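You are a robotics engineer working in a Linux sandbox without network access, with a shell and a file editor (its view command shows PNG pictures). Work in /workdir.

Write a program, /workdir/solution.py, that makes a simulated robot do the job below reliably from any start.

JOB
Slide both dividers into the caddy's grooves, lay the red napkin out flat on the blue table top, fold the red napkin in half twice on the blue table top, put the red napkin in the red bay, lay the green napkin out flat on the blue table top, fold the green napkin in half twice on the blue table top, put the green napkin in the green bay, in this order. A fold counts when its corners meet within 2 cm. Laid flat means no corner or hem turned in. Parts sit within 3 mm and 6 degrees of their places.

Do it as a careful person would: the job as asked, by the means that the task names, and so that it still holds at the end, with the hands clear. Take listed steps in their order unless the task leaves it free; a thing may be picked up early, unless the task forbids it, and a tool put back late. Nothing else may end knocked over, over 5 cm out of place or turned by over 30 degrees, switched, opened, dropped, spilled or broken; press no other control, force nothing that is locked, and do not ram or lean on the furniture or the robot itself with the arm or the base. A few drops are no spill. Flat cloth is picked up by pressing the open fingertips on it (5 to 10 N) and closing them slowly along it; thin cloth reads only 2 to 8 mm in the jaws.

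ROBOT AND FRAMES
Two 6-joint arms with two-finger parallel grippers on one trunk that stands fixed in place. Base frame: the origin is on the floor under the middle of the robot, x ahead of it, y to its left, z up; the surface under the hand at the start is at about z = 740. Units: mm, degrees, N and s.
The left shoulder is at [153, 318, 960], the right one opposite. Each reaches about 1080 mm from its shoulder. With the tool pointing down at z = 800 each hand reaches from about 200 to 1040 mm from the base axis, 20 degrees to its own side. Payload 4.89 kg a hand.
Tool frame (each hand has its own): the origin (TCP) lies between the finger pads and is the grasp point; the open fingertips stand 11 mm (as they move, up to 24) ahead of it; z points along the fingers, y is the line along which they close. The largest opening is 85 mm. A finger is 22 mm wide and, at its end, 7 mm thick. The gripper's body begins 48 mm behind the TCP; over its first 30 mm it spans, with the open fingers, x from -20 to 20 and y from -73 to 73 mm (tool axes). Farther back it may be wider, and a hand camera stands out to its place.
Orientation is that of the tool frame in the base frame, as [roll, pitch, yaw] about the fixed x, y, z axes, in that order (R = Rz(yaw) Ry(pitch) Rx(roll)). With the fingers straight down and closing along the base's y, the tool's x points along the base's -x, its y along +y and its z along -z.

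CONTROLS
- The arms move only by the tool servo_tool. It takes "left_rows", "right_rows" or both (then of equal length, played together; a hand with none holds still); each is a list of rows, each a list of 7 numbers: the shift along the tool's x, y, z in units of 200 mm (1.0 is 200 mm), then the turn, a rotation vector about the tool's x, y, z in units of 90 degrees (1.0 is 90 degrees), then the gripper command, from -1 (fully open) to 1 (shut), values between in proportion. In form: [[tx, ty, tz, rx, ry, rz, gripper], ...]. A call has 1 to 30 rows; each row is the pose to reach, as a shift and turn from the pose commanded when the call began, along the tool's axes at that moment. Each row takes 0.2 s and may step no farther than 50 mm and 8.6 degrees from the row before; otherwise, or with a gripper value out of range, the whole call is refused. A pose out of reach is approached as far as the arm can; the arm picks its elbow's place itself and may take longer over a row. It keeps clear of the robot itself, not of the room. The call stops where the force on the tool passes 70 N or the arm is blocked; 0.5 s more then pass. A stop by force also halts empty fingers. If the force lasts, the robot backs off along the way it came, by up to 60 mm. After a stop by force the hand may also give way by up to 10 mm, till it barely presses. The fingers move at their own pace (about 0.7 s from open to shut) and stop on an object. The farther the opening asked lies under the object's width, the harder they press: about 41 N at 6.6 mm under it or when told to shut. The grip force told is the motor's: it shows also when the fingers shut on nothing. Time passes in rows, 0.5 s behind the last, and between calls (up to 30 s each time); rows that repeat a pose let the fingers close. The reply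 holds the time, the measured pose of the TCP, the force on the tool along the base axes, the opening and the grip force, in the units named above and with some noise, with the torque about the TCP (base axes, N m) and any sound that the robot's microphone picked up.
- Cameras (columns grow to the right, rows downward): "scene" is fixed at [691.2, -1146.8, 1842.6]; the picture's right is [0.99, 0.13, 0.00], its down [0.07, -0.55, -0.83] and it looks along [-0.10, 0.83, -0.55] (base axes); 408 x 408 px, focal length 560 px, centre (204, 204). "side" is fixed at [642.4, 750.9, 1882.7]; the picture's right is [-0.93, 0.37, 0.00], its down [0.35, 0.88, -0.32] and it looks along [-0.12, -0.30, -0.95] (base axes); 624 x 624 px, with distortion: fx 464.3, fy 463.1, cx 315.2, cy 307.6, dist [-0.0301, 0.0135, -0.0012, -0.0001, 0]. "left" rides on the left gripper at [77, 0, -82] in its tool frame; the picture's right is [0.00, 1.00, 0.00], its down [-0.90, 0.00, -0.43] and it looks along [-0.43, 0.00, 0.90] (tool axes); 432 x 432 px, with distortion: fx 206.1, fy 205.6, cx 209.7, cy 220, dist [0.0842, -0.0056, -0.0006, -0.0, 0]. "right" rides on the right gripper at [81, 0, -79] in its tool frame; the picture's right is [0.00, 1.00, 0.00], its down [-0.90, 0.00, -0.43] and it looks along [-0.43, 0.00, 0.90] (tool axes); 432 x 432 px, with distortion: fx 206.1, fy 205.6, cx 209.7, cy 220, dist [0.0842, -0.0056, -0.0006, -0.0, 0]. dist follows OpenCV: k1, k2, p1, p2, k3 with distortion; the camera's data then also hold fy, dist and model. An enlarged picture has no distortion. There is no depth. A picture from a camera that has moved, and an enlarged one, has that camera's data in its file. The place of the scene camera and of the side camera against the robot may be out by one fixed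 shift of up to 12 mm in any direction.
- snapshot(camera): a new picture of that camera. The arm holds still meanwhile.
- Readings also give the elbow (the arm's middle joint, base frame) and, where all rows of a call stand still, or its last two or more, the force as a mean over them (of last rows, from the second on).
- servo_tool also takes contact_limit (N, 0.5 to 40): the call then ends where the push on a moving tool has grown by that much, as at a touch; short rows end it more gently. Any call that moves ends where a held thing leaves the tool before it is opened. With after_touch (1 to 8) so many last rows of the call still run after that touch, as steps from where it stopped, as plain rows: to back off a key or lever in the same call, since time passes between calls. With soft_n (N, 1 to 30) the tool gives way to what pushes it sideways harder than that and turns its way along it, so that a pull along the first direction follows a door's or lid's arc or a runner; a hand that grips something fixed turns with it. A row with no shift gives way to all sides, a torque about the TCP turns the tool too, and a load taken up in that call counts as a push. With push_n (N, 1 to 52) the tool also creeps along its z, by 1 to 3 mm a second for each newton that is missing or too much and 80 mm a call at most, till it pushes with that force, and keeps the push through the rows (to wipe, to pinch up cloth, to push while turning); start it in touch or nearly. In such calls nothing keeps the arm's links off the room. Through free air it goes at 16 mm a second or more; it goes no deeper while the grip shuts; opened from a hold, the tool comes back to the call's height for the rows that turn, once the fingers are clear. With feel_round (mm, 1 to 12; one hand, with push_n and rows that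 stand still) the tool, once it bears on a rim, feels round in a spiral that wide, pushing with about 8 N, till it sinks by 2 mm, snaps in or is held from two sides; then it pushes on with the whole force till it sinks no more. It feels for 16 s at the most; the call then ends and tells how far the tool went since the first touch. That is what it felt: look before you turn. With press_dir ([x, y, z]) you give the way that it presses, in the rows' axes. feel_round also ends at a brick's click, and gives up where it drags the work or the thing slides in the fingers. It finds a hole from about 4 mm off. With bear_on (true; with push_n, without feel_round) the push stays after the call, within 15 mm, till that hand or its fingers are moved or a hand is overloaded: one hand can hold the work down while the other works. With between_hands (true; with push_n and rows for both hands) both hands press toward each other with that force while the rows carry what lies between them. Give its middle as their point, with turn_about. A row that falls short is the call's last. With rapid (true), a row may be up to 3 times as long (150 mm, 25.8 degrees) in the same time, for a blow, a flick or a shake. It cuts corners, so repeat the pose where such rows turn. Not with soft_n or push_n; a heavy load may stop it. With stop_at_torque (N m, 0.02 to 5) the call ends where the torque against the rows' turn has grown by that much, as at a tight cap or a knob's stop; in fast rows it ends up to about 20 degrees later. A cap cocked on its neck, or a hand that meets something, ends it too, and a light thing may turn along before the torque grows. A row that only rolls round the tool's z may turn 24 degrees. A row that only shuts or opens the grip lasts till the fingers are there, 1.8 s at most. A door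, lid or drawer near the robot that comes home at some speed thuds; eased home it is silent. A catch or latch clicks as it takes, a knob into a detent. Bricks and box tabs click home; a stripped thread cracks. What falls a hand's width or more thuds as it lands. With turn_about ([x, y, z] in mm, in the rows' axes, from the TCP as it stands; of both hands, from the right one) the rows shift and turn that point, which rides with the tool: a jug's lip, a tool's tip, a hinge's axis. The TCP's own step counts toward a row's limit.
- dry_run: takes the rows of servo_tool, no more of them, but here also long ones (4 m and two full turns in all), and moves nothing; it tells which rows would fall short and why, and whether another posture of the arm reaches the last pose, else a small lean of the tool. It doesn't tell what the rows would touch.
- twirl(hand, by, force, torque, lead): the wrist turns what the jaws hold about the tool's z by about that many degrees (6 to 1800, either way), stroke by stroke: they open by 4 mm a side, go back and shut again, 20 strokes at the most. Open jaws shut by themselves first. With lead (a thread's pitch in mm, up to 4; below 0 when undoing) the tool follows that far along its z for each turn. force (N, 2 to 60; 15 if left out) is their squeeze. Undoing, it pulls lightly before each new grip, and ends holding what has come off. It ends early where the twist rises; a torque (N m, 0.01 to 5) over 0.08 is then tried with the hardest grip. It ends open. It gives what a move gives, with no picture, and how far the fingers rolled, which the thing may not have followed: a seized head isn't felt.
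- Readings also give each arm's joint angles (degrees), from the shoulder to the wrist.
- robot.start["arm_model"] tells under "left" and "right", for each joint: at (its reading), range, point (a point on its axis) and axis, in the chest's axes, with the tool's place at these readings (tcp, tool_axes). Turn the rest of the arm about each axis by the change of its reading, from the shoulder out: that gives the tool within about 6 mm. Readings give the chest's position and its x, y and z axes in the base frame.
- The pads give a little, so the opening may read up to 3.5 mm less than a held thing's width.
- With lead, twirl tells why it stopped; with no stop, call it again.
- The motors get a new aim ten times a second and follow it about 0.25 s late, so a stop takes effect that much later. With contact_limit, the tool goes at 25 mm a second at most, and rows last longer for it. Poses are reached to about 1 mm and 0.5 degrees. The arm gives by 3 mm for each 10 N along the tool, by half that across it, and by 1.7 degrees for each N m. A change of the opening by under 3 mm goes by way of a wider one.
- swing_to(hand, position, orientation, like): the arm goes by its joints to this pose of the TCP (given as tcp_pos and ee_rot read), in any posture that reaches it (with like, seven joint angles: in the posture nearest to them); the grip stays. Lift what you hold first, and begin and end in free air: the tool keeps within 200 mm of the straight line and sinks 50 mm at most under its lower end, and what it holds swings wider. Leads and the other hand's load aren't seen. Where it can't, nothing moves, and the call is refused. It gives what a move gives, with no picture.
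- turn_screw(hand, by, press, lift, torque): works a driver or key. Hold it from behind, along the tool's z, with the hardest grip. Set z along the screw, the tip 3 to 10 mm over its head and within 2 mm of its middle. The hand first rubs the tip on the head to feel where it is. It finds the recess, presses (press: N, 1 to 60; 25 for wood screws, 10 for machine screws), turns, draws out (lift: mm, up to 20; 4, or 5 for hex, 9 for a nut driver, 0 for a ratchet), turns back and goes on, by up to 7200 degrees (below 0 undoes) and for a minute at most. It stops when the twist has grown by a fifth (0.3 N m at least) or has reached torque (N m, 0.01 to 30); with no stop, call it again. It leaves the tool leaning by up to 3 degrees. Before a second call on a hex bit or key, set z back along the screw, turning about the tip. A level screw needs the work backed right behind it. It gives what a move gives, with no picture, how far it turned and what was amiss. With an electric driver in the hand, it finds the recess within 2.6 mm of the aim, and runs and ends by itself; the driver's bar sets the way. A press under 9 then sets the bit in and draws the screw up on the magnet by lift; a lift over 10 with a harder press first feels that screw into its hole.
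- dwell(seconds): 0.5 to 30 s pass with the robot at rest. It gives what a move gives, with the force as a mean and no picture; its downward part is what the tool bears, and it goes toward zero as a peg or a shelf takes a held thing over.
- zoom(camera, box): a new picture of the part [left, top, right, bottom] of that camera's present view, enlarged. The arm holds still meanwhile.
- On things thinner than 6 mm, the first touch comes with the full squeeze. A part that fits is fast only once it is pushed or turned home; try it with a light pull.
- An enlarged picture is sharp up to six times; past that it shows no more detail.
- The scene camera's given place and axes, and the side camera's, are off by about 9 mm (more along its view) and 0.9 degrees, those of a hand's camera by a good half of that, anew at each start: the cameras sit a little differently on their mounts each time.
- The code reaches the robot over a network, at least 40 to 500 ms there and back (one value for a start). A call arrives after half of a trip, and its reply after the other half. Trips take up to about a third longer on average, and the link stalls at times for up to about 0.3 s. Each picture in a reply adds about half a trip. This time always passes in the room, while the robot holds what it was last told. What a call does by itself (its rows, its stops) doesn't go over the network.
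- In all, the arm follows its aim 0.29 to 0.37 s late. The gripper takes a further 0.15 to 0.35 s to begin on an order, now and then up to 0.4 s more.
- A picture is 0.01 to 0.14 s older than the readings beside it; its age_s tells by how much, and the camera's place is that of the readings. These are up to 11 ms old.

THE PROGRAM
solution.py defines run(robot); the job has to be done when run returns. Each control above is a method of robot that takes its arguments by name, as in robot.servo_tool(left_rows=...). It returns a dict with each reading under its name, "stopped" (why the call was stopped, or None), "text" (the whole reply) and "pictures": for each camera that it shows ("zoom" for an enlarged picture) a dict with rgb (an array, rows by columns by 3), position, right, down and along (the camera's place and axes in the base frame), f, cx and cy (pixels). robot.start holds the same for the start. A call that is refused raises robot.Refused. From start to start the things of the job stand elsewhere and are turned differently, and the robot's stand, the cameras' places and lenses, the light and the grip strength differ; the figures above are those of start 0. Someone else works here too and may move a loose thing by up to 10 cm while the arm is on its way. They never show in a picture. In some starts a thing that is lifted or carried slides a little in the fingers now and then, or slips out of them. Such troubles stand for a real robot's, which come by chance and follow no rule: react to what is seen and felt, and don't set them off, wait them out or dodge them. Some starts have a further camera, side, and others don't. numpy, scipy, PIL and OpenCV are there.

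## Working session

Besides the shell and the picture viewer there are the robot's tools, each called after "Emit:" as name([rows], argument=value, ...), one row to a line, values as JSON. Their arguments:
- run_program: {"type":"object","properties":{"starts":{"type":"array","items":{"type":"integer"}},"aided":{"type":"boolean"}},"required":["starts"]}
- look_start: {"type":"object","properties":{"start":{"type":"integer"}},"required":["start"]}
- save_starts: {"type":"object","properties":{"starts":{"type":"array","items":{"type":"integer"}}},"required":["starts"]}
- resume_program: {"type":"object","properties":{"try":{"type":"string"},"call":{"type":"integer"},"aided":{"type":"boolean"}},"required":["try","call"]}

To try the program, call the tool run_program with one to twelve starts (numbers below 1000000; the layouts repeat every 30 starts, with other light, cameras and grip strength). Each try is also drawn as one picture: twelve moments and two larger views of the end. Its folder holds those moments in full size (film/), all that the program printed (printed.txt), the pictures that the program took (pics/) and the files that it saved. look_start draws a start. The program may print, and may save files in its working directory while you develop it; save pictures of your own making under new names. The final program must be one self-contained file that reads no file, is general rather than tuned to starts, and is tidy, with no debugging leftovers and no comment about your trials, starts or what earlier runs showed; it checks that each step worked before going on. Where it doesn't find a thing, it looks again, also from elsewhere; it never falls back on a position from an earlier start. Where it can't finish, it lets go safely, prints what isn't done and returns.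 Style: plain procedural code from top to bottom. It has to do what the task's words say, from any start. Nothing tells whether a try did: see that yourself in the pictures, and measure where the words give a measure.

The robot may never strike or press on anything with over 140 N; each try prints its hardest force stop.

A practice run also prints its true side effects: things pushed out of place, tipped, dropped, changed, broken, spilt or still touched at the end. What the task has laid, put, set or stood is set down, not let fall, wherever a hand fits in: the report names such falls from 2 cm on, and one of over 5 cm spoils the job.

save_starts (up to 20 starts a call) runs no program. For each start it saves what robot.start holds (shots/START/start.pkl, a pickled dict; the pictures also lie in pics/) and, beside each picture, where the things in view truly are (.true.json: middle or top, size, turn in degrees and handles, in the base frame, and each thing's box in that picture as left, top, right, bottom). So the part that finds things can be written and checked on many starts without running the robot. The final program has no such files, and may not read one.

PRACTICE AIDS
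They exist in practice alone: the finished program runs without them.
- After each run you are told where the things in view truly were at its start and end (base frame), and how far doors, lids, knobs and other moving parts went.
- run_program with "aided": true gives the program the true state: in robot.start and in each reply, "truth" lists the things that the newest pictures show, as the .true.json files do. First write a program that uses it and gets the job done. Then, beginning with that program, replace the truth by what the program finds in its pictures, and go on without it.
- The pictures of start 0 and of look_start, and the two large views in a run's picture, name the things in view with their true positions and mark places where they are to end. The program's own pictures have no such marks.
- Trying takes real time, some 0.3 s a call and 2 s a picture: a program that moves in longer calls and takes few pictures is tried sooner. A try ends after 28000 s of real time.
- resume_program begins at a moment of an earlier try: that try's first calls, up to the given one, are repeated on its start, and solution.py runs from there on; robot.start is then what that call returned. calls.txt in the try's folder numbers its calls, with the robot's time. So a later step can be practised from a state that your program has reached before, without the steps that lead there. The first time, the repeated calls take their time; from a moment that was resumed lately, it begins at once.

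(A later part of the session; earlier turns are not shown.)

```bash
cd /workdir; cat src/f_cloth.py src/g_handle.py src/h_napkin.py
```

```text
# ---------------------------------------------------------------- seeing a napkin

NAPKIN, CHECK = 300, 11.5  # the side of a napkin and of one of its checks


def cloth_view(picture, colour, low, high, step=1.0):
    """A top view of the table with the mask and the outline of one napkin, or None if it is not there."""
    view = top_view(picture, low, high, world['z'] + 1, step)
    view['seen'] &= (view['pixels'][..., 1] < picture['fingers']) & on_table(view['places'], 2)
    view['seen'] &= cv2.remap(caddy_pixels(picture, 3), view['pixels'], None, cv2.INTER_NEAREST) == 0
    tint = felt_colour(view['rgb'], colour) * view['seen']
    dyed = ndimage.binary_opening(tint > 0.2, np.ones((int(4 / step), int(4 / step))))
    if dyed.sum() * step ** 2 < 500:
        return None
    mask = ((warmth(view) > 0.09) | (tint > 0.25)) & (tint > -0.25) & view['seen']
    mask &= ndimage.distance_transform_edt(~dyed) * step < 19
    mask = ndimage.binary_opening(ndimage.binary_fill_holes(ndimage.binary_closing(mask)))
    view['mask'] = mask = largest(mask)
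    view['ink'] = -np.log(view['rgb'][..., 1 if colour == 'red' else 0] + 10)
    view['area'] = mask.sum() * step ** 2 / NAPKIN ** 2
    view['middle'] = view['places'][mask].mean(0)
    border = ndimage.gaussian_filter1d(outline(mask)[:, ::-1] * step + view['origin'], 1 / step, axis=0, mode='wrap')
    run = vec(0, np.cumsum(norm(np.diff(border, axis=0))))
    view['outline'] = np.stack([np.interp(np.arange(0, run[-1]), run, border[:, k]) for k in (0, 1)], 1)
    return view


def look(hand, colour, centre, size, yaw=0):
    """Look at a square of the table from above."""
    height = max(size / 1.1, 240)
    place = vec(centre) + (77 - 0.19 * height) * towards(yaw)
    go(hand, to(z=max(aim[hand][2], world['z'] + 100)), to(place, world['z'] + height - 106, yaw, (0, 0), 85))
    picture = photo(hand, square(centre, size, world['z']))
    return cloth_view(picture, colour, vec(centre) - size * 0.6, vec(centre) + size * 0.6)


def fit_line(points):
    middle = points.mean(0)
    direction = np.linalg.svd(points - middle, full_matrices=False)[2][0]
    return middle, direction * np.sign(direction @ (points[-1] - points[0]))


def match_checks(view, tip, hems):
    """How well the three by three checks at a tip match those at a napkin's corner, and the corner's shade."""
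    first, second = np.meshgrid(*[(np.arange(12) + 0.5) / 4] * 2, indexing='ij')
    matches = []
    for sizes in np.dstack(np.meshgrid(*[CHECK * vec(0.78, 0.89, 1, 1.1)] * 2)).reshape(-1, 2, 1):
        ink = sample(view, view['ink'], tip + np.dstack([first, second]) @ (hems * sizes))
        for odd in ((0, 0), (0, 1), (1, 0), (1, 1)):
            pattern = (first.astype(int) + odd[0]) % 2 + (second.astype(int) + odd[1]) % 2
            matches.append((np.corrcoef(ink.ravel(), pattern.ravel())[0, 1], sum(odd)))
    return max(matches)


def find_corners(view):
    """The napkin's own corners that lie free on the table, the surest first."""
    border = view['outline']
    before, after = np.roll(border, 12, 0) - border, np.roll(border, -12, 0) - border
    sense = np.sign(cross(border, np.roll(border, -1, 0)).sum())
    angles = np.degrees(np.arctan2(cross(after, before) * sense, (before * after).sum(1))) % 360
    corners = []
    for index in np.flatnonzero((angles == ndimage.minimum_filter1d(angles, 15, mode='wrap')) & (angles < 130)):
        fits = []
        for reach in (16, 30):
            (p, one), (q, other) = (fit_line(border[(index + way * np.arange(3, reach)) % len(border)]) for way in (1, -1))
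            if abs(cross(one, other)) < 0.75:
                continue
            tip = p + one * cross(q - p, other) / cross(one, other)
            if norm(tip - border[index]) < 6:
                score, shade = match_checks(view, tip, np.array([one, other]))
                fits.append(dict(tip=tip, inward=heading(one + other), score=score, shade=shade))
        corners += sorted(fits, key=lambda fit: -fit['score'])[:1]
    return sorted((corner for corner in corners if corner['score'] > 0.6), key=lambda corner: -corner['score'])


def fit_box(view, axis):
    """The napkin's outline as a box: its middle, its heading near axis, and its sizes along and across that."""
    axis = wrap(cv2.minAreaRect(view['outline'].astype(np.float32))[2], axis - 45, 90)
    axes = np.array([towards(axis), towards(axis + 90)])
    low, high = np.percentile(view['outline'] @ axes.T, [10, 90], axis=0)
    return (low + high) / 2 @ axes, axis, high - low


def midline(view):
    """The two ends of the line that parts a flat napkin or a strip in half, the one to the box's left first."""
    ends = []
    middle, axis, sizes = view['box']
    along, across = towards(axis), towards(axis + 90)
    ahead, aside = (view['outline'] - middle) @ along, (view['outline'] - middle) @ across
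    for side in (1, -1):
        near = (side * aside > sizes[1] / 2 - 75) & (side * aside < sizes[1] / 2 - 25)
        half = (np.median(ahead[near & (ahead > 0)]) + np.median(ahead[near & (ahead < 0)])) / 2
        ends.append(middle + half * along + np.median(aside[(abs(ahead - half) < 20) & (side * aside > 0)]) * across)
    return ends


# ---------------------------------------------------------------- handling cloth

def spot(point, yaw, slide=(0, 0)):
    """Where a pinch ends. With slide, one finger stays at the point and the other opens that way."""
    return vec(point), yaw, vec(slide)


def finger_path(place, openings, depth):
    point, yaw, slide = place
    return [to(point + slide * opening / 2, world['z'] + 1 - depth - tip_rise(opening), yaw, (0, 0), opening)
            for opening in openings]


def holds_cloth(*hands, least=0.5):
    return all(reading(hand, 'gripper_width') > least for hand in hands)


def regrip(hand, shift):
    """Waypoints that ease the grip and shut it again. A ridge that props the jaws apart is tipped over on the way."""
    if not holds_cloth(hand, least=4.5):
        return [to(opening=4), to(opening=0), to()]
    aside = shift * towards(aim[hand][3] + 90)
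    return [to(by=(0, 0, 3)), to(opening=15), to(by=vec(aside, 0)), to(opening=0), to(), to(by=vec(-aside, -3))]


def pinch(spots, opening, tries=3):
    """Press the open fingertips on the cloth and close them along it. Returns whether every hand has cloth."""
    for height in (70, 20, 20)[:tries]:
        if move({hand: finger_path(place, [opening], -height) + finger_path(place, [opening], -10)
                 for hand, place in spots.items()}):
            return False
        settle(*spots, within=1.0)
        move({hand: finger_path(place, [opening], 2.5) for hand, place in spots.items()}, step=4.5)
        depth = {hand: 2.5 + np.clip((7 - reading(hand, 'force')[2]) / 2.5, -4, 2) for hand in spots}
        trace('down', {hand: (reading(hand, 'force')[2], round(depth[hand], 1)) for hand in spots})
        openings = np.linspace(opening, 0, int(opening / 5) + 1)
        stopped = move({hand: finger_path(place, openings, depth[hand]) for hand, place in spots.items()})
        trace('shut', {hand: (reading(hand, 'force')[2], reading(hand, 'gripper_width'), reading(hand, 'grip_force')) for hand in spots})
        for shift in (0, 4, -4, 6):
            loose = [hand for hand in spots if stopped or reading(hand, 'grip_force') < 15 or holds_cloth(hand, least=4.5)]
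            if not loose:
                break
            stopped = move({hand: regrip(hand, shift) for hand in loose})
            trace('again', {hand: (reading(hand, 'gripper_width'), reading(hand, 'grip_force')) for hand in loose})
        spots = {hand: place for hand, place in spots.items() if not holds_cloth(hand, least=1.0)}
        if not spots:
            return True
        go_all(spots, to(opening=opening), to(by=(0, 0, 20)))
        opening += 6
    return False


def carry(ways, step):
    """Move hands that hold cloth. Returns whether they got there and still hold it."""
    stopped = move(ways, step=step)
    trace('carried', {hand: (aim[hand][:3].round().tolist(), reading(hand, 'gripper_width')) for hand in ways})
    return not stopped and holds_cloth(*ways)


def abreast(gap, *poses):
    """Ways for both hands side by side. A pose is the middle, the height, the heading from right to left and a lean."""
    return {hand: [to(vec(middle) + side * gap / 2 * towards(axis), world['z'] + height, axis - 90 - 90 * side, lean or (0, 0))
                   for middle, height, axis, *lean in poses] for hand, side in (('left', 1), ('right', -1))}


def smooth_out(slides, opening=48):
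    """Undo a pinch: open the fingers on the table, with the inner one still, so that the cloth is spread again."""
    spots = {hand: spot(aim[hand][:2], aim[hand][3], slide) for hand, slide in slides.items()}
    move({hand: finger_path(place, [0], 1.5) for hand, place in spots.items()}, step=3)
    move({hand: finger_path(place, np.repeat(np.arange(6, opening + 1, 6), 2), 2) for hand, place in spots.items()})
    go_all(slides, to(by=(0, 0, 12)), to(by=(0, 0, 60)), step=15)


def put_down():
    """Lower whatever cloth the hands hold onto the table, let go of it and rise clear."""
    for hand in HANDS:
        if aim[hand][6] < 5 and holds_cloth(hand):
            trace('put down', hand)
            if aim[hand][2] > world['z'] + 60:
                go(hand, to(z=max(aim[hand][2], world['z'] + 200)), to((480, 340), world['z'] + 330, lean=(0, 0)), step=30)
            go(hand, to(z=world['z'] + 18), step=25)
        go(hand, to(opening=40), to(), to(z=max(aim[hand][2], world['z'] + 120)))
    park('right')


# ---------------------------------------------------------------- laying out, folding and stowing

def find_napkin(colour):
    """Find a napkin on the table and look at it closely. Returns the view, or None."""
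    for attempt in range(3):
        view = survey(attempt)
        view = view and cloth_view(view['picture'], colour, *world['table'], 2.0)
        if view:
            low, high = view['outline'].min(0), view['outline'].max(0)
            view = look('left', colour, (low + high) / 2, (high - low).max() + 80)
        if view:
            return view
    return None


def corner_spot(hand, corner):
    point = corner['tip'] + 34 * towards(corner['inward'])
    return spot(point, wrist_yaw(hand, point, corner['inward'] + (90 if hand == 'left' else -90)))


def lay_by_corners():
    """Lift the napkin by the two corners that the hands hold and lay it out on the table."""
    z = world['z']
    gap = V.get('gap', 220)
    if not carry({'left': [to(by=(-25, 0, 120)), to((380, 350 + gap / 2), z + 320, -45)],
                  'right': [to(by=(0, 25, 120)), to((380, 350 - gap / 2), z + 320, 45)]}, 35):
        return False
    if not carry({hand: [to(by=(0, 0, -50)), to(by=(265, 0, -250)), to(by=(35, 0, -14))] for hand in HANDS}, 30):
        return False
    smooth_out({'left': towards(45), 'right': towards(-45)})
    park('right')
    return True


def spread_out(colour, corner):
    """Starting from one free corner, get hold of the opposite one, then of one beside that, and lay the napkin out."""
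    z = world['z']
    point = corner['tip'] + 62 * towards(corner['inward'] - 45) + 22 * towards(corner['inward'] + 45)
    if not pinch({'left': spot(point, wrist_yaw('left', point, corner['inward'] + 90))}, 36):
        return False
    if not carry({'left': [to(z=z + 160), to((point[0], 520), z + 400), to((410, 240), z + 390, -45), *[to()] * 4]}, 40):
        return False
    if not carry({'left': [to((415, 245), z + 345), to((650, 470), z + 40), to((690, 510), z + 6)]}, 35):
        return False
    view = look('right', colour, (500, 270), 330, 45)
    show('kite', view)
    tails = [tail for tail in (find_corners(view) if view else []) if 270 < norm(tail['tip'] - aim['left'][:2]) < 400]
    if not tails or not pinch({'right': corner_spot('right', tails[0])}, 42):
        return False
    if not carry({'left': [to(by=(-25, -25, 100)), to((660, 490), z + 270, 0), to((660, 500))],
                  'right': [to(z=z + 100), to((660, 200), z + 270, 0)]}, 35):
        return False
    if not carry({hand: [to(by=(-5, 0, -50)), to(by=(-195, 0, -180)), to(by=(-60, 0, -36))] for hand in HANDS}, 30):
        return False
    go('left', to(opening=30), to(by=(0, 0, 60)))
    view = look('left', colour, (520, 380), 360)
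    show('triangle', view)
    sides = [side for side in (find_corners(view) if view else [])
             if side['tip'][0] > 520 and 210 < norm(side['tip'] - aim['right'][:2]) < 300]
    return bool(sides) and pinch({'left': corner_spot('left', sides[0])}, 42) and lay_by_corners()


def fold_once(view):
    """Pinch the flat napkin up along its middle and lay it over, so that it is doubled."""
    view['box'] = fit_box(view, 0)
    left, right = midline(view)
    axis = heading(left - right)
    left, right = left - 14 * towards(axis), right + 14 * towards(axis)
    trace('fold 1 at', left, right)
    if not pinch({'left': spot(left, axis - 180), 'right': spot(right, axis)}, 36):
        return False
    gap = norm(left - right)
    if not carry(abreast(gap, ((left + right) / 2, 158, axis), ((595, 345), 158, 90)), 20):
        return False
    if not carry(abreast(gap, ((595, 345), 138, 90), ((555, 345), 118, 90), ((440, 345), 8, 90), ((415, 345), 5, 90)), 15):
        return False
    go_all(HANDS, to(opening=20), to(), to(by=(-6, 0, 3)), to(by=(-25, 0, 2)), to(by=(0, 0, 50)), step=8)
    park('right')
    return True


def fold_again(view):
    """Pinch the doubled napkin up across its middle and draw it over the table's edge, so that it lies in four."""
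    view['box'] = fit_box(view, 90)
    left, right = midline(view)
    middle, axis, gap = (left + right) / 2, heading(left - right) % 360, 127
    trace('fold 2 at', left, right)
    move(abreast(gap + 40, (middle, 160, axis)))
    if not pinch({'left': spot(middle + gap / 2 * towards(axis), axis - 180),
                  'right': spot(middle - gap / 2 * towards(axis), axis)}, V.get('w2', 76), tries=1):
        return False
    if not carry(abreast(gap, (middle, 150, axis)), 20):
        return False
    swing = [(middle + (vec(400, 290) - middle) * part, 150, axis + (90 - axis) * part) for part in np.arange(1, 10) / 9]
    edge = world['table'][0][0]
    if not carry(abreast(gap, *swing, ((edge - 17, 290), 140, 90, -25, 0), ((edge - 17, 290), 20, 90, -25, 0)), 20):
        return False
    if not carry(abreast(gap, ((edge + 11, 290), 13, 90, -25, 0), ((edge + 191, 290), 10, 90, -25, 0)), 15):
        return False
    go_all(HANDS, to(opening=20, by=(0, 0, 3)), to(), to(by=(40, 0, 10)), to(by=(10, 0, 60)), step=8)
    park('right')
    return True


def stow(colour, view):
    """Hook the folded napkin up along its last crease and lay it in its bay."""
    middle, axis, sizes = fit_box(view, 0)
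    trace('packet', middle, axis, sizes)
    along, across, gap = towards(axis), towards(axis + 90), 126
    crease = middle + (sizes[0] / 2 - 33) * along
    move(abreast(gap + 30, (crease, 150, axis + 90)))
    if not pinch({'left': spot(crease + gap / 2 * across, axis - 90, along),
                  'right': spot(crease - gap / 2 * across, axis + 90, along)}, 52, tries=1):
        return False
    if not carry(abreast(gap, (crease - 50 * along, 60, axis + 90), (crease - 100 * along, 160, axis + 90),
                         (crease - 110 * along, 210, axis + 90)), 25):
        return False
    bay, axis = bay_middle(world['caddy'], colour)[:2], wrap(world['caddy'][3], -90, 180)
    way = [(bay + ahead * towards(axis), height, axis + 90)
           for ahead, height in ((-63, 210), (-78, 150), (-63, 125), (-23, 90), (27, 45), (57, 18))]
    if not (carry(abreast(gap, way[0]), 30) and carry(abreast(gap, *way[1:]), 20)):
        return False
    go_all(HANDS, to(opening=14), to(by=(6, 0, 14)), to(by=(0, 0, 25)), to(by=(0, 0, 80)))
    park('right')
    return True
```

```bash
cd /workdir; cat src/c_caddy.py src/d_table.py src/dev.py; cat mk.sh
```

```text
# ---------------------------------------------------------------- the caddy

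SIDE = {'red': -1, 'green': 1}
FELT = vec(34.4, 217.7, 95.6)  # from the caddy's middle to a felt's near edge, far edge and side edges
WALL = 39                # height of the walls over the felt
GROOVE = 22.5            # from the caddy's middle to that of a groove


def felt_colour(rgb, colour):
    """About 1 on felt of this colour, about 0 on wood and on the table."""
    red, green, blue = np.moveaxis(cv2.GaussianBlur(rgb.astype(np.float32), (0, 0), 0.7) + 3, -1, 0)
    tint = (green * green - red * blue) / (green * green + red * blue)
    return (tint - np.median(tint[abs(tint) < 0.2])) * SIDE[colour] * 2


def felt_border(picture, colour, near):
    """Pixels on the border of the felt that lies about the point near."""
    strength = cv2.resize(felt_colour(picture['rgb'], colour), None, fx=3, fy=3, interpolation=cv2.INTER_CUBIC)
    within = np.zeros(strength.shape, np.uint8)
    cv2.fillPoly(within, [cv2.convexHull((project(picture, square(near[:2], 320, near[2])) * 3).astype(np.int32))], 1)
    level = 0.45
    for _ in range(2):
        mask = largest(cv2.morphologyEx((strength > level) * within, cv2.MORPH_OPEN, np.ones((9, 9))))
        if mask.sum() < 5000:
            return np.zeros((0, 2))
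        level = np.median(strength[mask]) * 0.5
    border = (outline(mask)[::6] + 0.5) / 3 - 0.5
    return border[((border > 3) & (border < len(picture['rgb']) - 4)).all(1)]


def beyond_edges(points, colour, caddy):
    """How far points lie beyond each of the four edges of a felt; caddy is x, y, z, heading."""
    along, points = towards(caddy[3]) * SIDE[colour], points - caddy[:2]
    ahead, aside = points @ along, cross(along, points)
    return np.stack([FELT[0] - ahead, ahead - FELT[1], aside - FELT[2], -aside - FELT[2]], -1)


def fit_felts(borders, caddy, free):
    """Fit the caddy to felt borders (picture, colour, pixels), and with free the camera's error too."""
    def beyond(values):
        return [beyond_edges(on_plane(corrected(picture, values[4:]), pixels, values[2]), colour, values)
                for picture, colour, pixels in borders]

    def misfit(changed):
        values[moving] = changed
        return np.vstack(beyond(values))[np.flatnonzero(clear), edge[clear]]

    values = vec(caddy, np.zeros(6))
    moving = [0, 1, 3]
    for scale in (20, 8, 3, 1, 0.4):
        edge = np.vstack(beyond(values)).argmax(1)
        eyes = [np.tile(beyond_edges(picture['position'][:2], colour, values), (len(pixels), 1))
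                for picture, colour, pixels in borders]
        clear = (edge == 0) | (np.vstack(eyes)[np.arange(len(edge)), edge] < 0)
        fit = optimize.least_squares(misfit, values[moving], loss='cauchy', f_scale=scale, max_nfev=20)
        values[moving] = fit.x
        if free:
            moving = [0, 1, 3, *range(4, 10)]
    return values, np.median(abs(fit.fun))


def bay_middle(caddy, colour):
    return vec(caddy[:2] + towards(caddy[3]) * SIDE[colour] * FELT[:2].mean(), caddy[2])


def caddy_shape(caddy, z, margin=0):
    """The corners of the caddy's outside at height z."""
    along, across = towards(caddy[3]) * (FELT[1] + 13 + margin), towards(caddy[3] + 90) * (FELT[2] + 13 + margin)
    return [vec(caddy[:2] + i * along + j * across, z) for i in (-1, 1) for j in (-1, 1)]


def felt_borders(picture, caddy):
    return [(picture, colour, felt_border(picture, colour, bay_middle(caddy, colour))) for colour in SIDE]


def spot_caddy(view):
    """The caddy's rough place from its two felts, or None."""
    middles = []
    for colour in SIDE:
        mask = (felt_colour(view['rgb'], colour) > 0.5) & view['seen']
        mask = largest(ndimage.binary_opening(mask, iterations=int(20 / view['step'])))
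        if mask.sum() * view['step'] ** 2 < 8000:
            return None
        middles.append(view['places'][mask].mean(0))
    return vec((middles[0] + middles[1]) / 2, world['z'] + 6, heading(middles[1] - middles[0]))


def calibrate(hand):
    """Measure how the hand's camera sits on its mount, from views of the caddy with the hand turned and leaned."""
    caddy, side = world['caddy'], -1 if hand == 'left' else 1
    borders = []
    for yaw, lean, shift in ((0, (15, 0), 90), (-90, (0, 0), 60), (0, (0, 0), -100), (90, (0, 15), -120), (90, (0, 0), 110)):
        lean = vec(lean) * (1, side)
        middle = caddy[:2] + shift * towards(wrap(caddy[3], -90, 180)) + 50 * towards(yaw * side)
        place = vec(middle, caddy[2]) + leaning(lean).apply([0, 0, 270])
        go(hand, to(place[:2], place[2], yaw * side, lean, 85))
        borders += felt_borders(photo(hand, square(caddy[:2], 380, caddy[2])), caddy)
    if sum(len(pixels) > 50 for _, _, pixels in borders) < 7:
        return False
    values, misfit = fit_felts(borders, caddy, free=True)
    if misfit > 0.5 or norm(values[4:7]) > 35:
        return False
    world['caddy'] = values[:4]
    world['error', hand] = world['error', hand] + values[4:]
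    return True


def measure_caddy(hand):
    """The caddy's place as seen from where the hand is, or None if it is not made out."""
    caddy = world['caddy']
    borders = felt_borders(photo(hand, square(caddy[:2], 330, caddy[2])), caddy)
    if min(len(pixels) for _, _, pixels in borders) < 50:
        return None
    values, misfit = fit_felts(borders, caddy, free=False)
    return values[:4] if misfit < 0.8 else None


def caddy_shift(caddy):
    return norm(caddy[:2] - world['caddy'][:2]) + 2 * abs(caddy[3] - world['caddy'][3])


def check_caddy():
    """Measure the caddy with the left camera right above its middle. Returns whether it was made out."""
    for height in (190, 240, 300, 190):
        caddy = world['caddy']
        go('left', to(z=max(aim['left'][2], caddy[2] + 150)),
           to(caddy[:2], caddy[2] + height, wrap(caddy[3] - 90, -160, 180), (0, 0), 85))
        caddy = measure_caddy('left')
        if caddy is not None:
            shift, world['caddy'] = caddy_shift(caddy), caddy
            if shift < 8:
                return True
    return False


def caddy_pixels(picture, margin):
    """Where the caddy shows in a picture."""
    mask = np.zeros(picture['rgb'].shape[:2], np.uint8)
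    corners = [caddy_shape(world['caddy'], world['z'] + z, margin) for z in (0, 6 + WALL)]
    cv2.fillPoly(mask, [cv2.convexHull(project(picture, np.vstack(corners)).astype(np.int32))], 1)
    return mask


# ---------------------------------------------------------------- the table

AREA = vec(250, -250), vec(1000, 950)  # what is searched in front of the robot


def warmth(view):
    """About 0 on the blue table, 0.2 on white cloth and 0.4 on wood, whatever the camera's colour cast."""
    red, green, blue = np.moveaxis(cv2.GaussianBlur(view['rgb'], (0, 0), 0.6) + 3, -1, 0)
    warm = (red - blue) / (red + blue) + 0.15 * np.clip((red - 240) / 15, 0, 1)
    lit = view['seen'] & (green > 0.4 * np.median(green[view['seen']])) & (green < 1.35 * blue)
    bluest = np.percentile(warm[lit], 10)
    return warm - np.median(warm[lit & (warm < bluest + 0.08)])


def on_table(places, margin=0):
    return ((places > world['table'][0] + margin) & (places < world['table'][1] - margin)).all(-1)


def park(hand):
    side = 1 if hand == 'left' else -1
    go(hand, to(z=max(aim[hand][2], world['z'] + 260), lean=(0, 0)), to((440, 130 + 480 * side), world['z'] + 320, 0, (0, 0)))


def survey(attempt=0):
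    """A top view of the whole table with the left camera. Notes its edges and the caddy, and returns it, or None."""
    if aim['right'][1] > -300:
        park('right')
    place = vec(520, 350) + [(0, 0), (-30, -110), (-30, 110)][attempt % 3]
    go('left', to(z=max(aim['left'][2], world['z'] + 260)), to(place, world['z'] + 480, 0, (0, 0), 85))
    picture = photo('left')
    view = top_view(picture, *AREA, world['z'], 3.0)
    view['picture'] = picture
    view['bare'] = largest(ndimage.binary_opening((warmth(view) < 0.09) & view['seen'], iterations=2))
    if view['bare'].sum() * view['step'] ** 2 < 100000:
        return None
    world['table'] = np.percentile(view['places'][view['bare']], [0.1, 99.9], axis=0)
    caddy = spot_caddy(view)
    if 'caddy' not in world and caddy is not None:
        world['caddy'] = caddy
    return view


def find_bearings():
    """Measure the table, the caddy and both hand cameras."""
    world['z'] = 740.0
    for attempt in range(3):
        world.pop('caddy', None)
        if survey(attempt) is not None and 'caddy' in world and calibrate('left'):
            park('left')
            done = calibrate('right')
            park('right')
            if done:
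                return True
    return False


import time, pickle, os, re
T0 = time.time()
V = {}
_play = play
class Timeout(Exception): pass
def play(paths, **options):
    if world['reply']['clock'] > V.get('cap', 1e9): raise Timeout()
    r = _play(paths, **options)
    if r and 'as was asked' not in r:
        log('   STOP', round(world['reply']['clock'], 1), r, '|', ' | '.join(l for l in world['reply']['text'].split('\n') if 'reach' in l or 'stops so far' in l)[:300])
    return r
_photo = photo
PICS = []
def photo(hand, points=None):
    p = _photo(hand, points)
    PICS.append(p); return p
def begin(robot):
    world['robot'] = robot; world['reply'] = robot.start
    if 'left_tcp_pos' not in world['reply']: world['reply'] = robot.dwell(seconds=0.5)
    for h in HANDS:
        take_stock(h)
        if aim[h][6] < 12: aim[h][6] = 0
        note_camera(h, robot.start['pictures'].get(h) or robot.snapshot(camera=h)['pictures'][h])
_log = open('log.txt', 'w')
def log(*a): print(*a, file=_log, flush=True)
np.set_printoptions(precision=1, suppress=True, linewidth=200, legacy='1.25')
def things(name): return [t for t in world['reply'].get('truth', []) if t['name'] == name]
def nap():
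    t = things(V.get('colour', 'red') + ' napkin')
    return (np.array(t[0]['own_corners']).astype(int).tolist(), t[0]['lies_open'], t[0]['top_z']) if t else None
def trace(tag, *a):
    log(round(world['reply']['clock']), f'[{round(time.time()-T0)}]', tag, *[np.round(v, 2) if isinstance(v, (float, np.ndarray)) else v for v in a])
    if tag in ('divider', 'probe'): log('      truth', [(t['centre'], t['yaw'], t.get('tilt')) for t in things('divider')])
    if tag in ('carried', 'shut'): log('      ', nap())
SHOWN = []
def show(tag, view):
    world['reply'] = world['robot'].dwell(seconds=0.5)
    SHOWN.append(tag); name = f'{len(SHOWN):02d}_{tag}'
    pickle.dump(dict(picture=PICS[-1], colour=V.get('colour'), truth=nap(), world={k: v for k, v in world.items() if k not in ('robot', 'reply')}, box=view and (view['origin'], view['places'][-1, -1]), aim=dict(aim)), open(name + '.pkl', 'wb'))
    trace('VIEW ' + name, view and round(view['area'], 2), view and [(c['tip'].round().tolist(), round(c['inward']), round(c['score'], 2), c['shade']) for c in find_corners(view)]); log('      ', nap())
def restore(path):
    d = pickle.load(open('/workdir/runs/' + path, 'rb')); world.update(d['world']); V['colour'] = d['colour']; return d
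def run_number(): return int(re.findall(r'(\d+)_start', os.getcwd())[-1])
def peek(tag, centre, size=110, hand='left'):
    show(tag, look(hand, V['colour'], centre, size, aim[hand][3])); print(tag, nap())
def hover(hand, at, yaw, opening=0, height=12):
    go(hand, to(z=max(aim[hand][2], world['z'] + 60)), to(at, world['z'] + 60, wrist_yaw(hand, vec(at), yaw), (0, 0), opening), to(z=world['z'] + height - tip_rise(opening)))
    settle(hand, within=0.7)
def spread_of():
    t = nap()
    if not t: return None
    c = np.array(t[0], float); d = norm(c[:, None] - c[None])
    return np.sort(d[np.triu_indices(4, 1)]).round().tolist(), t[1], t[2]
def state(tag): print(tag, *((nap()[0], spread_of()[0][-1], nap()[2]) if nap() else ()), [reading(h, 'gripper_width') for h in HANDS if aim[h][6] < 5])
#!/bin/bash
cat src/[a-z]_*.py src/dev.py e.py > solution.py; python3 -m pyflakes solution.py 2>/dev/null; python3 -c "import ast;ast.parse(open('/workdir/solution.py').read())"
```

```bash
cd /workdir; cat src/e_divider.py; cat e034.py
```

```text
# ---------------------------------------------------------------- the dividers

LENGTH, THICK, TALL = 198, 10, 52
GRIP_DEPTH = 26  # of the fingertips under a divider's top


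def wood_view(picture, low, high, step, lying=False):
    """A top view at the height of a divider's upper face, with how much each place looks like wood on the table."""
    view = top_view(picture, low, high, world['z'] + (THICK if lying else TALL), step)
    usable = view['seen'] & (cv2.remap(caddy_pixels(picture, 2), view['pixels'], None, cv2.INTER_NEAREST) == 0)
    usable &= on_table(on_plane(picture, view['pixels'], world['z']), 6)
    wood = np.clip((warmth(view) - 0.05) / 0.27, 0, 1) * usable
    return dict(view, wood=wood.astype(np.float32), usable=usable * 1.0, width=TALL if lying else THICK)


def spot_dividers(view, least=0.7):
    """Rough places of the dividers on the table, as x, y, heading."""
    half = int(LENGTH / 2 / view['step']) + 6
    offsets = np.dstack(np.mgrid[-half:half + 1, -half:half + 1]) * view['step']
    headings = np.arange(-180, 0, 2.0)
    scores = []
    for angle in headings:
        beside = abs(offsets @ towards(angle)) < LENGTH / 2
        aside = abs(offsets @ towards(angle + 90)) - view['width'] / 2
        core, flanks = beside & (aside < -1.5), beside & (aside > 17) & (aside < 25)
        kernel = core / core.sum() - 0.4 * flanks / flanks.sum()
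        scores.append(cv2.filter2D(view['wood'], -1, kernel.astype(np.float32), borderType=cv2.BORDER_CONSTANT))
    best, turn = np.max(scores, 0), np.argmax(scores, 0)
    bars = []
    while best.max() > least and len(bars) < 3:
        index = np.unravel_index(np.argmax(best), best.shape)
        bars.append(vec(view['places'][index], wrap(headings[turn[index]], -160, 180)))
        offset = view['places'] - bars[-1][:2]
        best[(abs(cross(towards(bars[-1][2]), offset)) < 25) & (norm(offset) < 120)] = 0
    return bars


def bar_score(view, bar, rim):
    """How well the outline of a divider's upper face at x, y, heading parts wood from table."""
    along, across = towards(bar[2]) * LENGTH / 2, towards(bar[2] + 90) * view['width'] / 2
    steps, score = np.linspace(-1, 1, 41)[:, None], 0
    for out, run in ((along, across * 0.6), (-along, across * 0.6), (across, along * 0.96), (-across, along * 0.96)):
        edge, depths = bar[:2] + out + steps * run, np.linspace(0.2, 1, 4)[:, None, None] * rim * unit(out)
        contrast = sample(view, view['wood'], edge - depths * min(1, 8 / rim)) - sample(view, view['wood'], edge + depths)
        score += (contrast * sample(view, view['usable'], edge + unit(out) * (rim + 2))).mean()
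    return score / 4


def aim_at_divider(bar):
    """Hover over a divider and measure it until the hand is right above it. Returns its place and whether it lies."""
    for _ in range(5):
        go('left', to(bar[:2], world['z'] + 220, bar[2], (0, 0), 85))
        picture = photo('left', square(bar[:2], 250, world['z'] + TALL))
        for lying, least in ((True, 0.8), (False, 0.7)):
            bars = spot_dividers(wood_view(picture, bar[:2] - 150, bar[:2] + 150, 2.0, lying), least)
            bars = [other for other in bars if norm(other[:2] - bar[:2]) < (35 if lying else 130)]
            if bars:
                break
        else:
            return None, False
        found = min(bars, key=lambda other: norm(other[:2] - bar[:2]))
        found[2] = wrap(found[2], bar[2] - 90, 180)
        view = wood_view(picture, found[:2] - 125, found[:2] + 125, 0.5, lying)
        for rim in (12, 5, 2.5):
            simplex = found + np.vstack([np.zeros(3), np.diag([1, 1, 0.4])]) * rim / 2
            found = optimize.minimize(lambda guess: -bar_score(view, guess, rim), found, method='Nelder-Mead',
                                      options=dict(initial_simplex=simplex, xatol=0.03, fatol=1e-4)).x
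        if norm(found[:2] - bar[:2]) < 3 and abs(found[2] - bar[2]) < 2:
            return found, lying
        bar = vec(found[:2], wrap(found[2], -160, 180))
    return None, False


def holds(hand, width):
    return abs(reading(hand, 'gripper_width') - width) < 4


def grasp_divider(bar):
    """Grip the standing divider at its middle and lift it. Returns its middle along the hand's heading, or None."""
    top = world['z'] + TALL
    go('left', to(bar[:2], top + 12, bar[2], opening=32))
    if not go('left', to(z=top - GRIP_DEPTH), step=5, contact_limit=8):
        settle('left', within=0.7)
        go('left', to(opening=0), to(), to())
        offset = (bar[:2] - measured_pose('left')[0][:2]) @ towards(bar[2])
        if holds('left', THICK) and not go('left', to(z=top + TALL + 14 - GRIP_DEPTH), step=25):
            return offset
    let_go('left')
    return None


def let_go(hand):
    """Open a hand round a divider and rise clear."""
    go(hand, to(opening=32), to(), to(), to(z=max(aim[hand][2], world['z'] + 150)))


def set_divider_down(hand, place, yaw):
    """Stand the held divider on the table."""
    go(hand, to(z=max(aim[hand][2], world['z'] + 2 * TALL + 14 - GRIP_DEPTH)), step=15)
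    go(hand, to(place, yaw=yaw, lean=(0, 0)), to(z=world['z'] + TALL - GRIP_DEPTH + 25), step=30)
    if holds(hand, THICK):
        go(hand, to(z=world['z'] + TALL - GRIP_DEPTH - 12), step=4, contact_limit=12)
    let_go(hand)


def stand_up(bar, view):
    """Take a divider that lies on its side, pass it to the right hand and stand it on a free part of the table."""
    room = ndimage.distance_transform_edt(view['bare']) * view['step']
    spot = max((vec(x, y) for x in range(390, 560, 20) for y in (290, 320, 350)),
               key=lambda spot: sample(view, room, spot + np.outer(np.linspace(-100, 100, 9), (0, 1))).min())
    go('left', to(bar[:2] - 45 * towards(bar[2]), world['z'] + 25, bar[2], opening=75))
    settle('left', within=0.7)
    if not go('left', to(z=world['z'] + 1.5 - tip_rise(TALL)), step=5, contact_limit=8):
        go('left', to(opening=0), to(), to())
    if holds('left', TALL):
        go('left', to(z=world['z'] + 90), to((430, 280), world['z'] + 130, 0, (0, -45)), step=25)
    if holds('left', TALL):
        slant = np.sqrt(0.5)
        grip = aim['left'][:3] + (75, 7 * slant, 7 * slant)
        ready = grip + 70 * vec(0, -slant, slant)
        go('right', to(ready[:2] - (0, 120), ready[2] + 100, 180, (0, 45), 40), to(ready[:2], ready[2]))
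        if holds('left', TALL) and not go('right', to(grip[:2], grip[2]), step=5, contact_limit=8):
            go('right', to(opening=0), to(), to())
        if holds('right', THICK):
            go('left', to(opening=80), to(), to(), to(by=(0, 70, 70)), to(by=(0, 150, 60), lean=(0, 0)))
            set_divider_down('right', spot - (0, 30), 90)
        else:
            go('right', to(opening=40), to(), to(ready[:2], ready[2]))
        park('right')
    if holds('left', TALL):
        go('left', to(bar[:2] - 45 * towards(bar[2]), world['z'] + 90, bar[2], (0, 0)), to(z=world['z'] + 25), step=25)
        go('left', to(z=world['z'] - 5), step=4, contact_limit=6)
    go('left', to(opening=80), to(), to(), to(z=max(aim['left'][2], world['z'] + 150)))


def groove(colour):
    """The middle of the groove beside a bay and the hand's heading along it."""
    caddy = world['caddy']
    return vec(caddy[:2] + towards(caddy[3]) * SIDE[colour] * GROOVE, wrap(caddy[3] - 90, -160, 180))


def slide_in(colour, offset):
    """Lower the held divider into a groove, feeling for it. Returns whether it went in."""
    seated = world['caddy'][2] + TALL - GRIP_DEPTH
    place = groove(colour)
    middle = place[:2] - offset * towards(place[2])
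    if go('left', to(middle, seated + TALL + 14, place[2]), step=30):
        return False
    caddy = measure_caddy('left')
    trace('held check', caddy)
    if caddy is not None and caddy_shift(caddy) > 12:
        return False
    go('left', to(z=seated + WALL + 6), step=25)
    settle('left')
    free = vec(reading('left', 'ft_torque')[:2])
    stopped = go('left', to(z=seated + WALL - 7), step=3, contact_limit=4)
    twist = norm(vec(reading('left', 'ft_torque')[:2]) - free)
    trace('probe', bool(stopped), twist, reading('left', 'force'), aim['left'][2] - seated)
    if not holds('left', THICK):
        return False
    if stopped or twist > 0.12:
        spiral = [to(middle + 1.3 * turn * towards(360 * turn)) for turn in np.linspace(0.25, 2, 15)]
        go('left', to(by=(0, 0, -1.5)), *spiral, to(middle))
    go('left', to(z=seated - 6), step=5, contact_limit=6)
    trace('down', aim['left'][2] - seated, reading('left', 'force'), reading('left', 'ft_torque'))
    return holds('left', THICK) and aim['left'][2] < seated + WALL / 2


def divider_sits(colour):
    """Press on the divider's top with the shut fingers; it must stand at the height of one that is home."""
    place, top = groove(colour), world['caddy'][2] + TALL
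    home = False
    for shift in (0, 70, -70, 0):
        go('left', to(z=max(aim['left'][2], top + 45)), to(place[:2] + shift * towards(place[2]), top + 45, place[2], opening=0))
        go('left', to(z=top + (35 if shift else 20)))
        touched = go('left', to(z=top - 6), step=4, contact_limit=14 if shift else 8)
        trace('sits', colour, shift, bool(touched), aim['left'][2] - top)
        home = bool(touched) and not shift and abs(aim['left'][2] - top) < 2.5
        if home or not (touched or shift):
            break
    go('left', to(z=top + 120))
    return home


def fit_divider(colour):
    """Take a divider from the table and slide it into the groove beside a bay."""
    for attempt in range(8):
        view = survey(attempt) if check_caddy() else None
        trace('caddy', world['caddy'])
        bars = spot_dividers(wood_view(view['picture'], *AREA, 3.0)) if view else []
        if not bars:
            continue
        bar, lying = aim_at_divider(min(bars, key=lambda other: other[0]))
        trace('divider', bar, lying)
        if lying:
            stand_up(bar, view)
            continue
        offset = None if bar is None else grasp_divider(bar)
        if offset is None:
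            continue
        if not slide_in(colour, offset) and holds('left', THICK):
            set_divider_down('left', bar[:2], bar[2])
            continue
        go('left', to(opening=24), to(), to())
        if divider_sits(colour):
            return True
    return False


def spread_of():
    t = nap()
    if not t: return None
    c = np.array(t[0], float); d = norm(c[:, None] - c[None])
    return np.sort(d[np.triu_indices(4, 1)]).round().tolist(), t[1], t[2]
def topple():
    view = survey(); bar, _ = aim_at_divider(min(spot_dividers(wood_view(view['picture'], *AREA, 3.0)), key=lambda b: b[0]))
    grasp_divider(bar); go('left', to((440, 340), 850, -90, (35, 0)), to(z=772), step=15); go('left', to(opening=50), to(), to(), to(by=(-40, 0, 60)), to(z=950, lean=(0, 0)))
def run(robot):
    begin(robot)
    n = int(re.findall(r'start(\d+)', os.getcwd())[-1]) if 'start' in os.getcwd() else int(robot.start['left_tcp_pos'][0] * 10) % 12
    log('cwd', os.getcwd(), n)
    colour = V['colour'] = ('red', 'green')[n % 2]; V['cap'] = 480; V['gap'] = (220, 235)[n // 2 % 2]
    ok = find_bearings(); trace('bearings', ok, world['caddy'], world['table'].tolist())
    if n in (0, 3): topple()
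    for c in SIDE: ok = fit_divider(c); trace('fitted', c, ok); print(c, ok)
    try:
        for attempt in range(2):
            view = find_napkin(colour); show('heap', view)
            if spread_out(colour, find_corners(view)[0]): break
            put_down()
        view = look('left', colour, (560, 350), 420); show('flat', view); print('flat', spread_of())
        if view['area'] < 0.8: return
        if not fold_once(view): return
        view = look('left', colour, (490, 345), 380); show('strip', view); print('strip', spread_of())
        if not fold_again(view): return
        view = look('left', colour, (480, 290), 260); show('packet', view); print('packet', spread_of())
        if not stow(colour, view): return
        show('bay', look('left', colour, bay_middle(world['caddy'], colour)[:2], 260)); print('bay', spread_of())
    except Timeout: print('cap')
```

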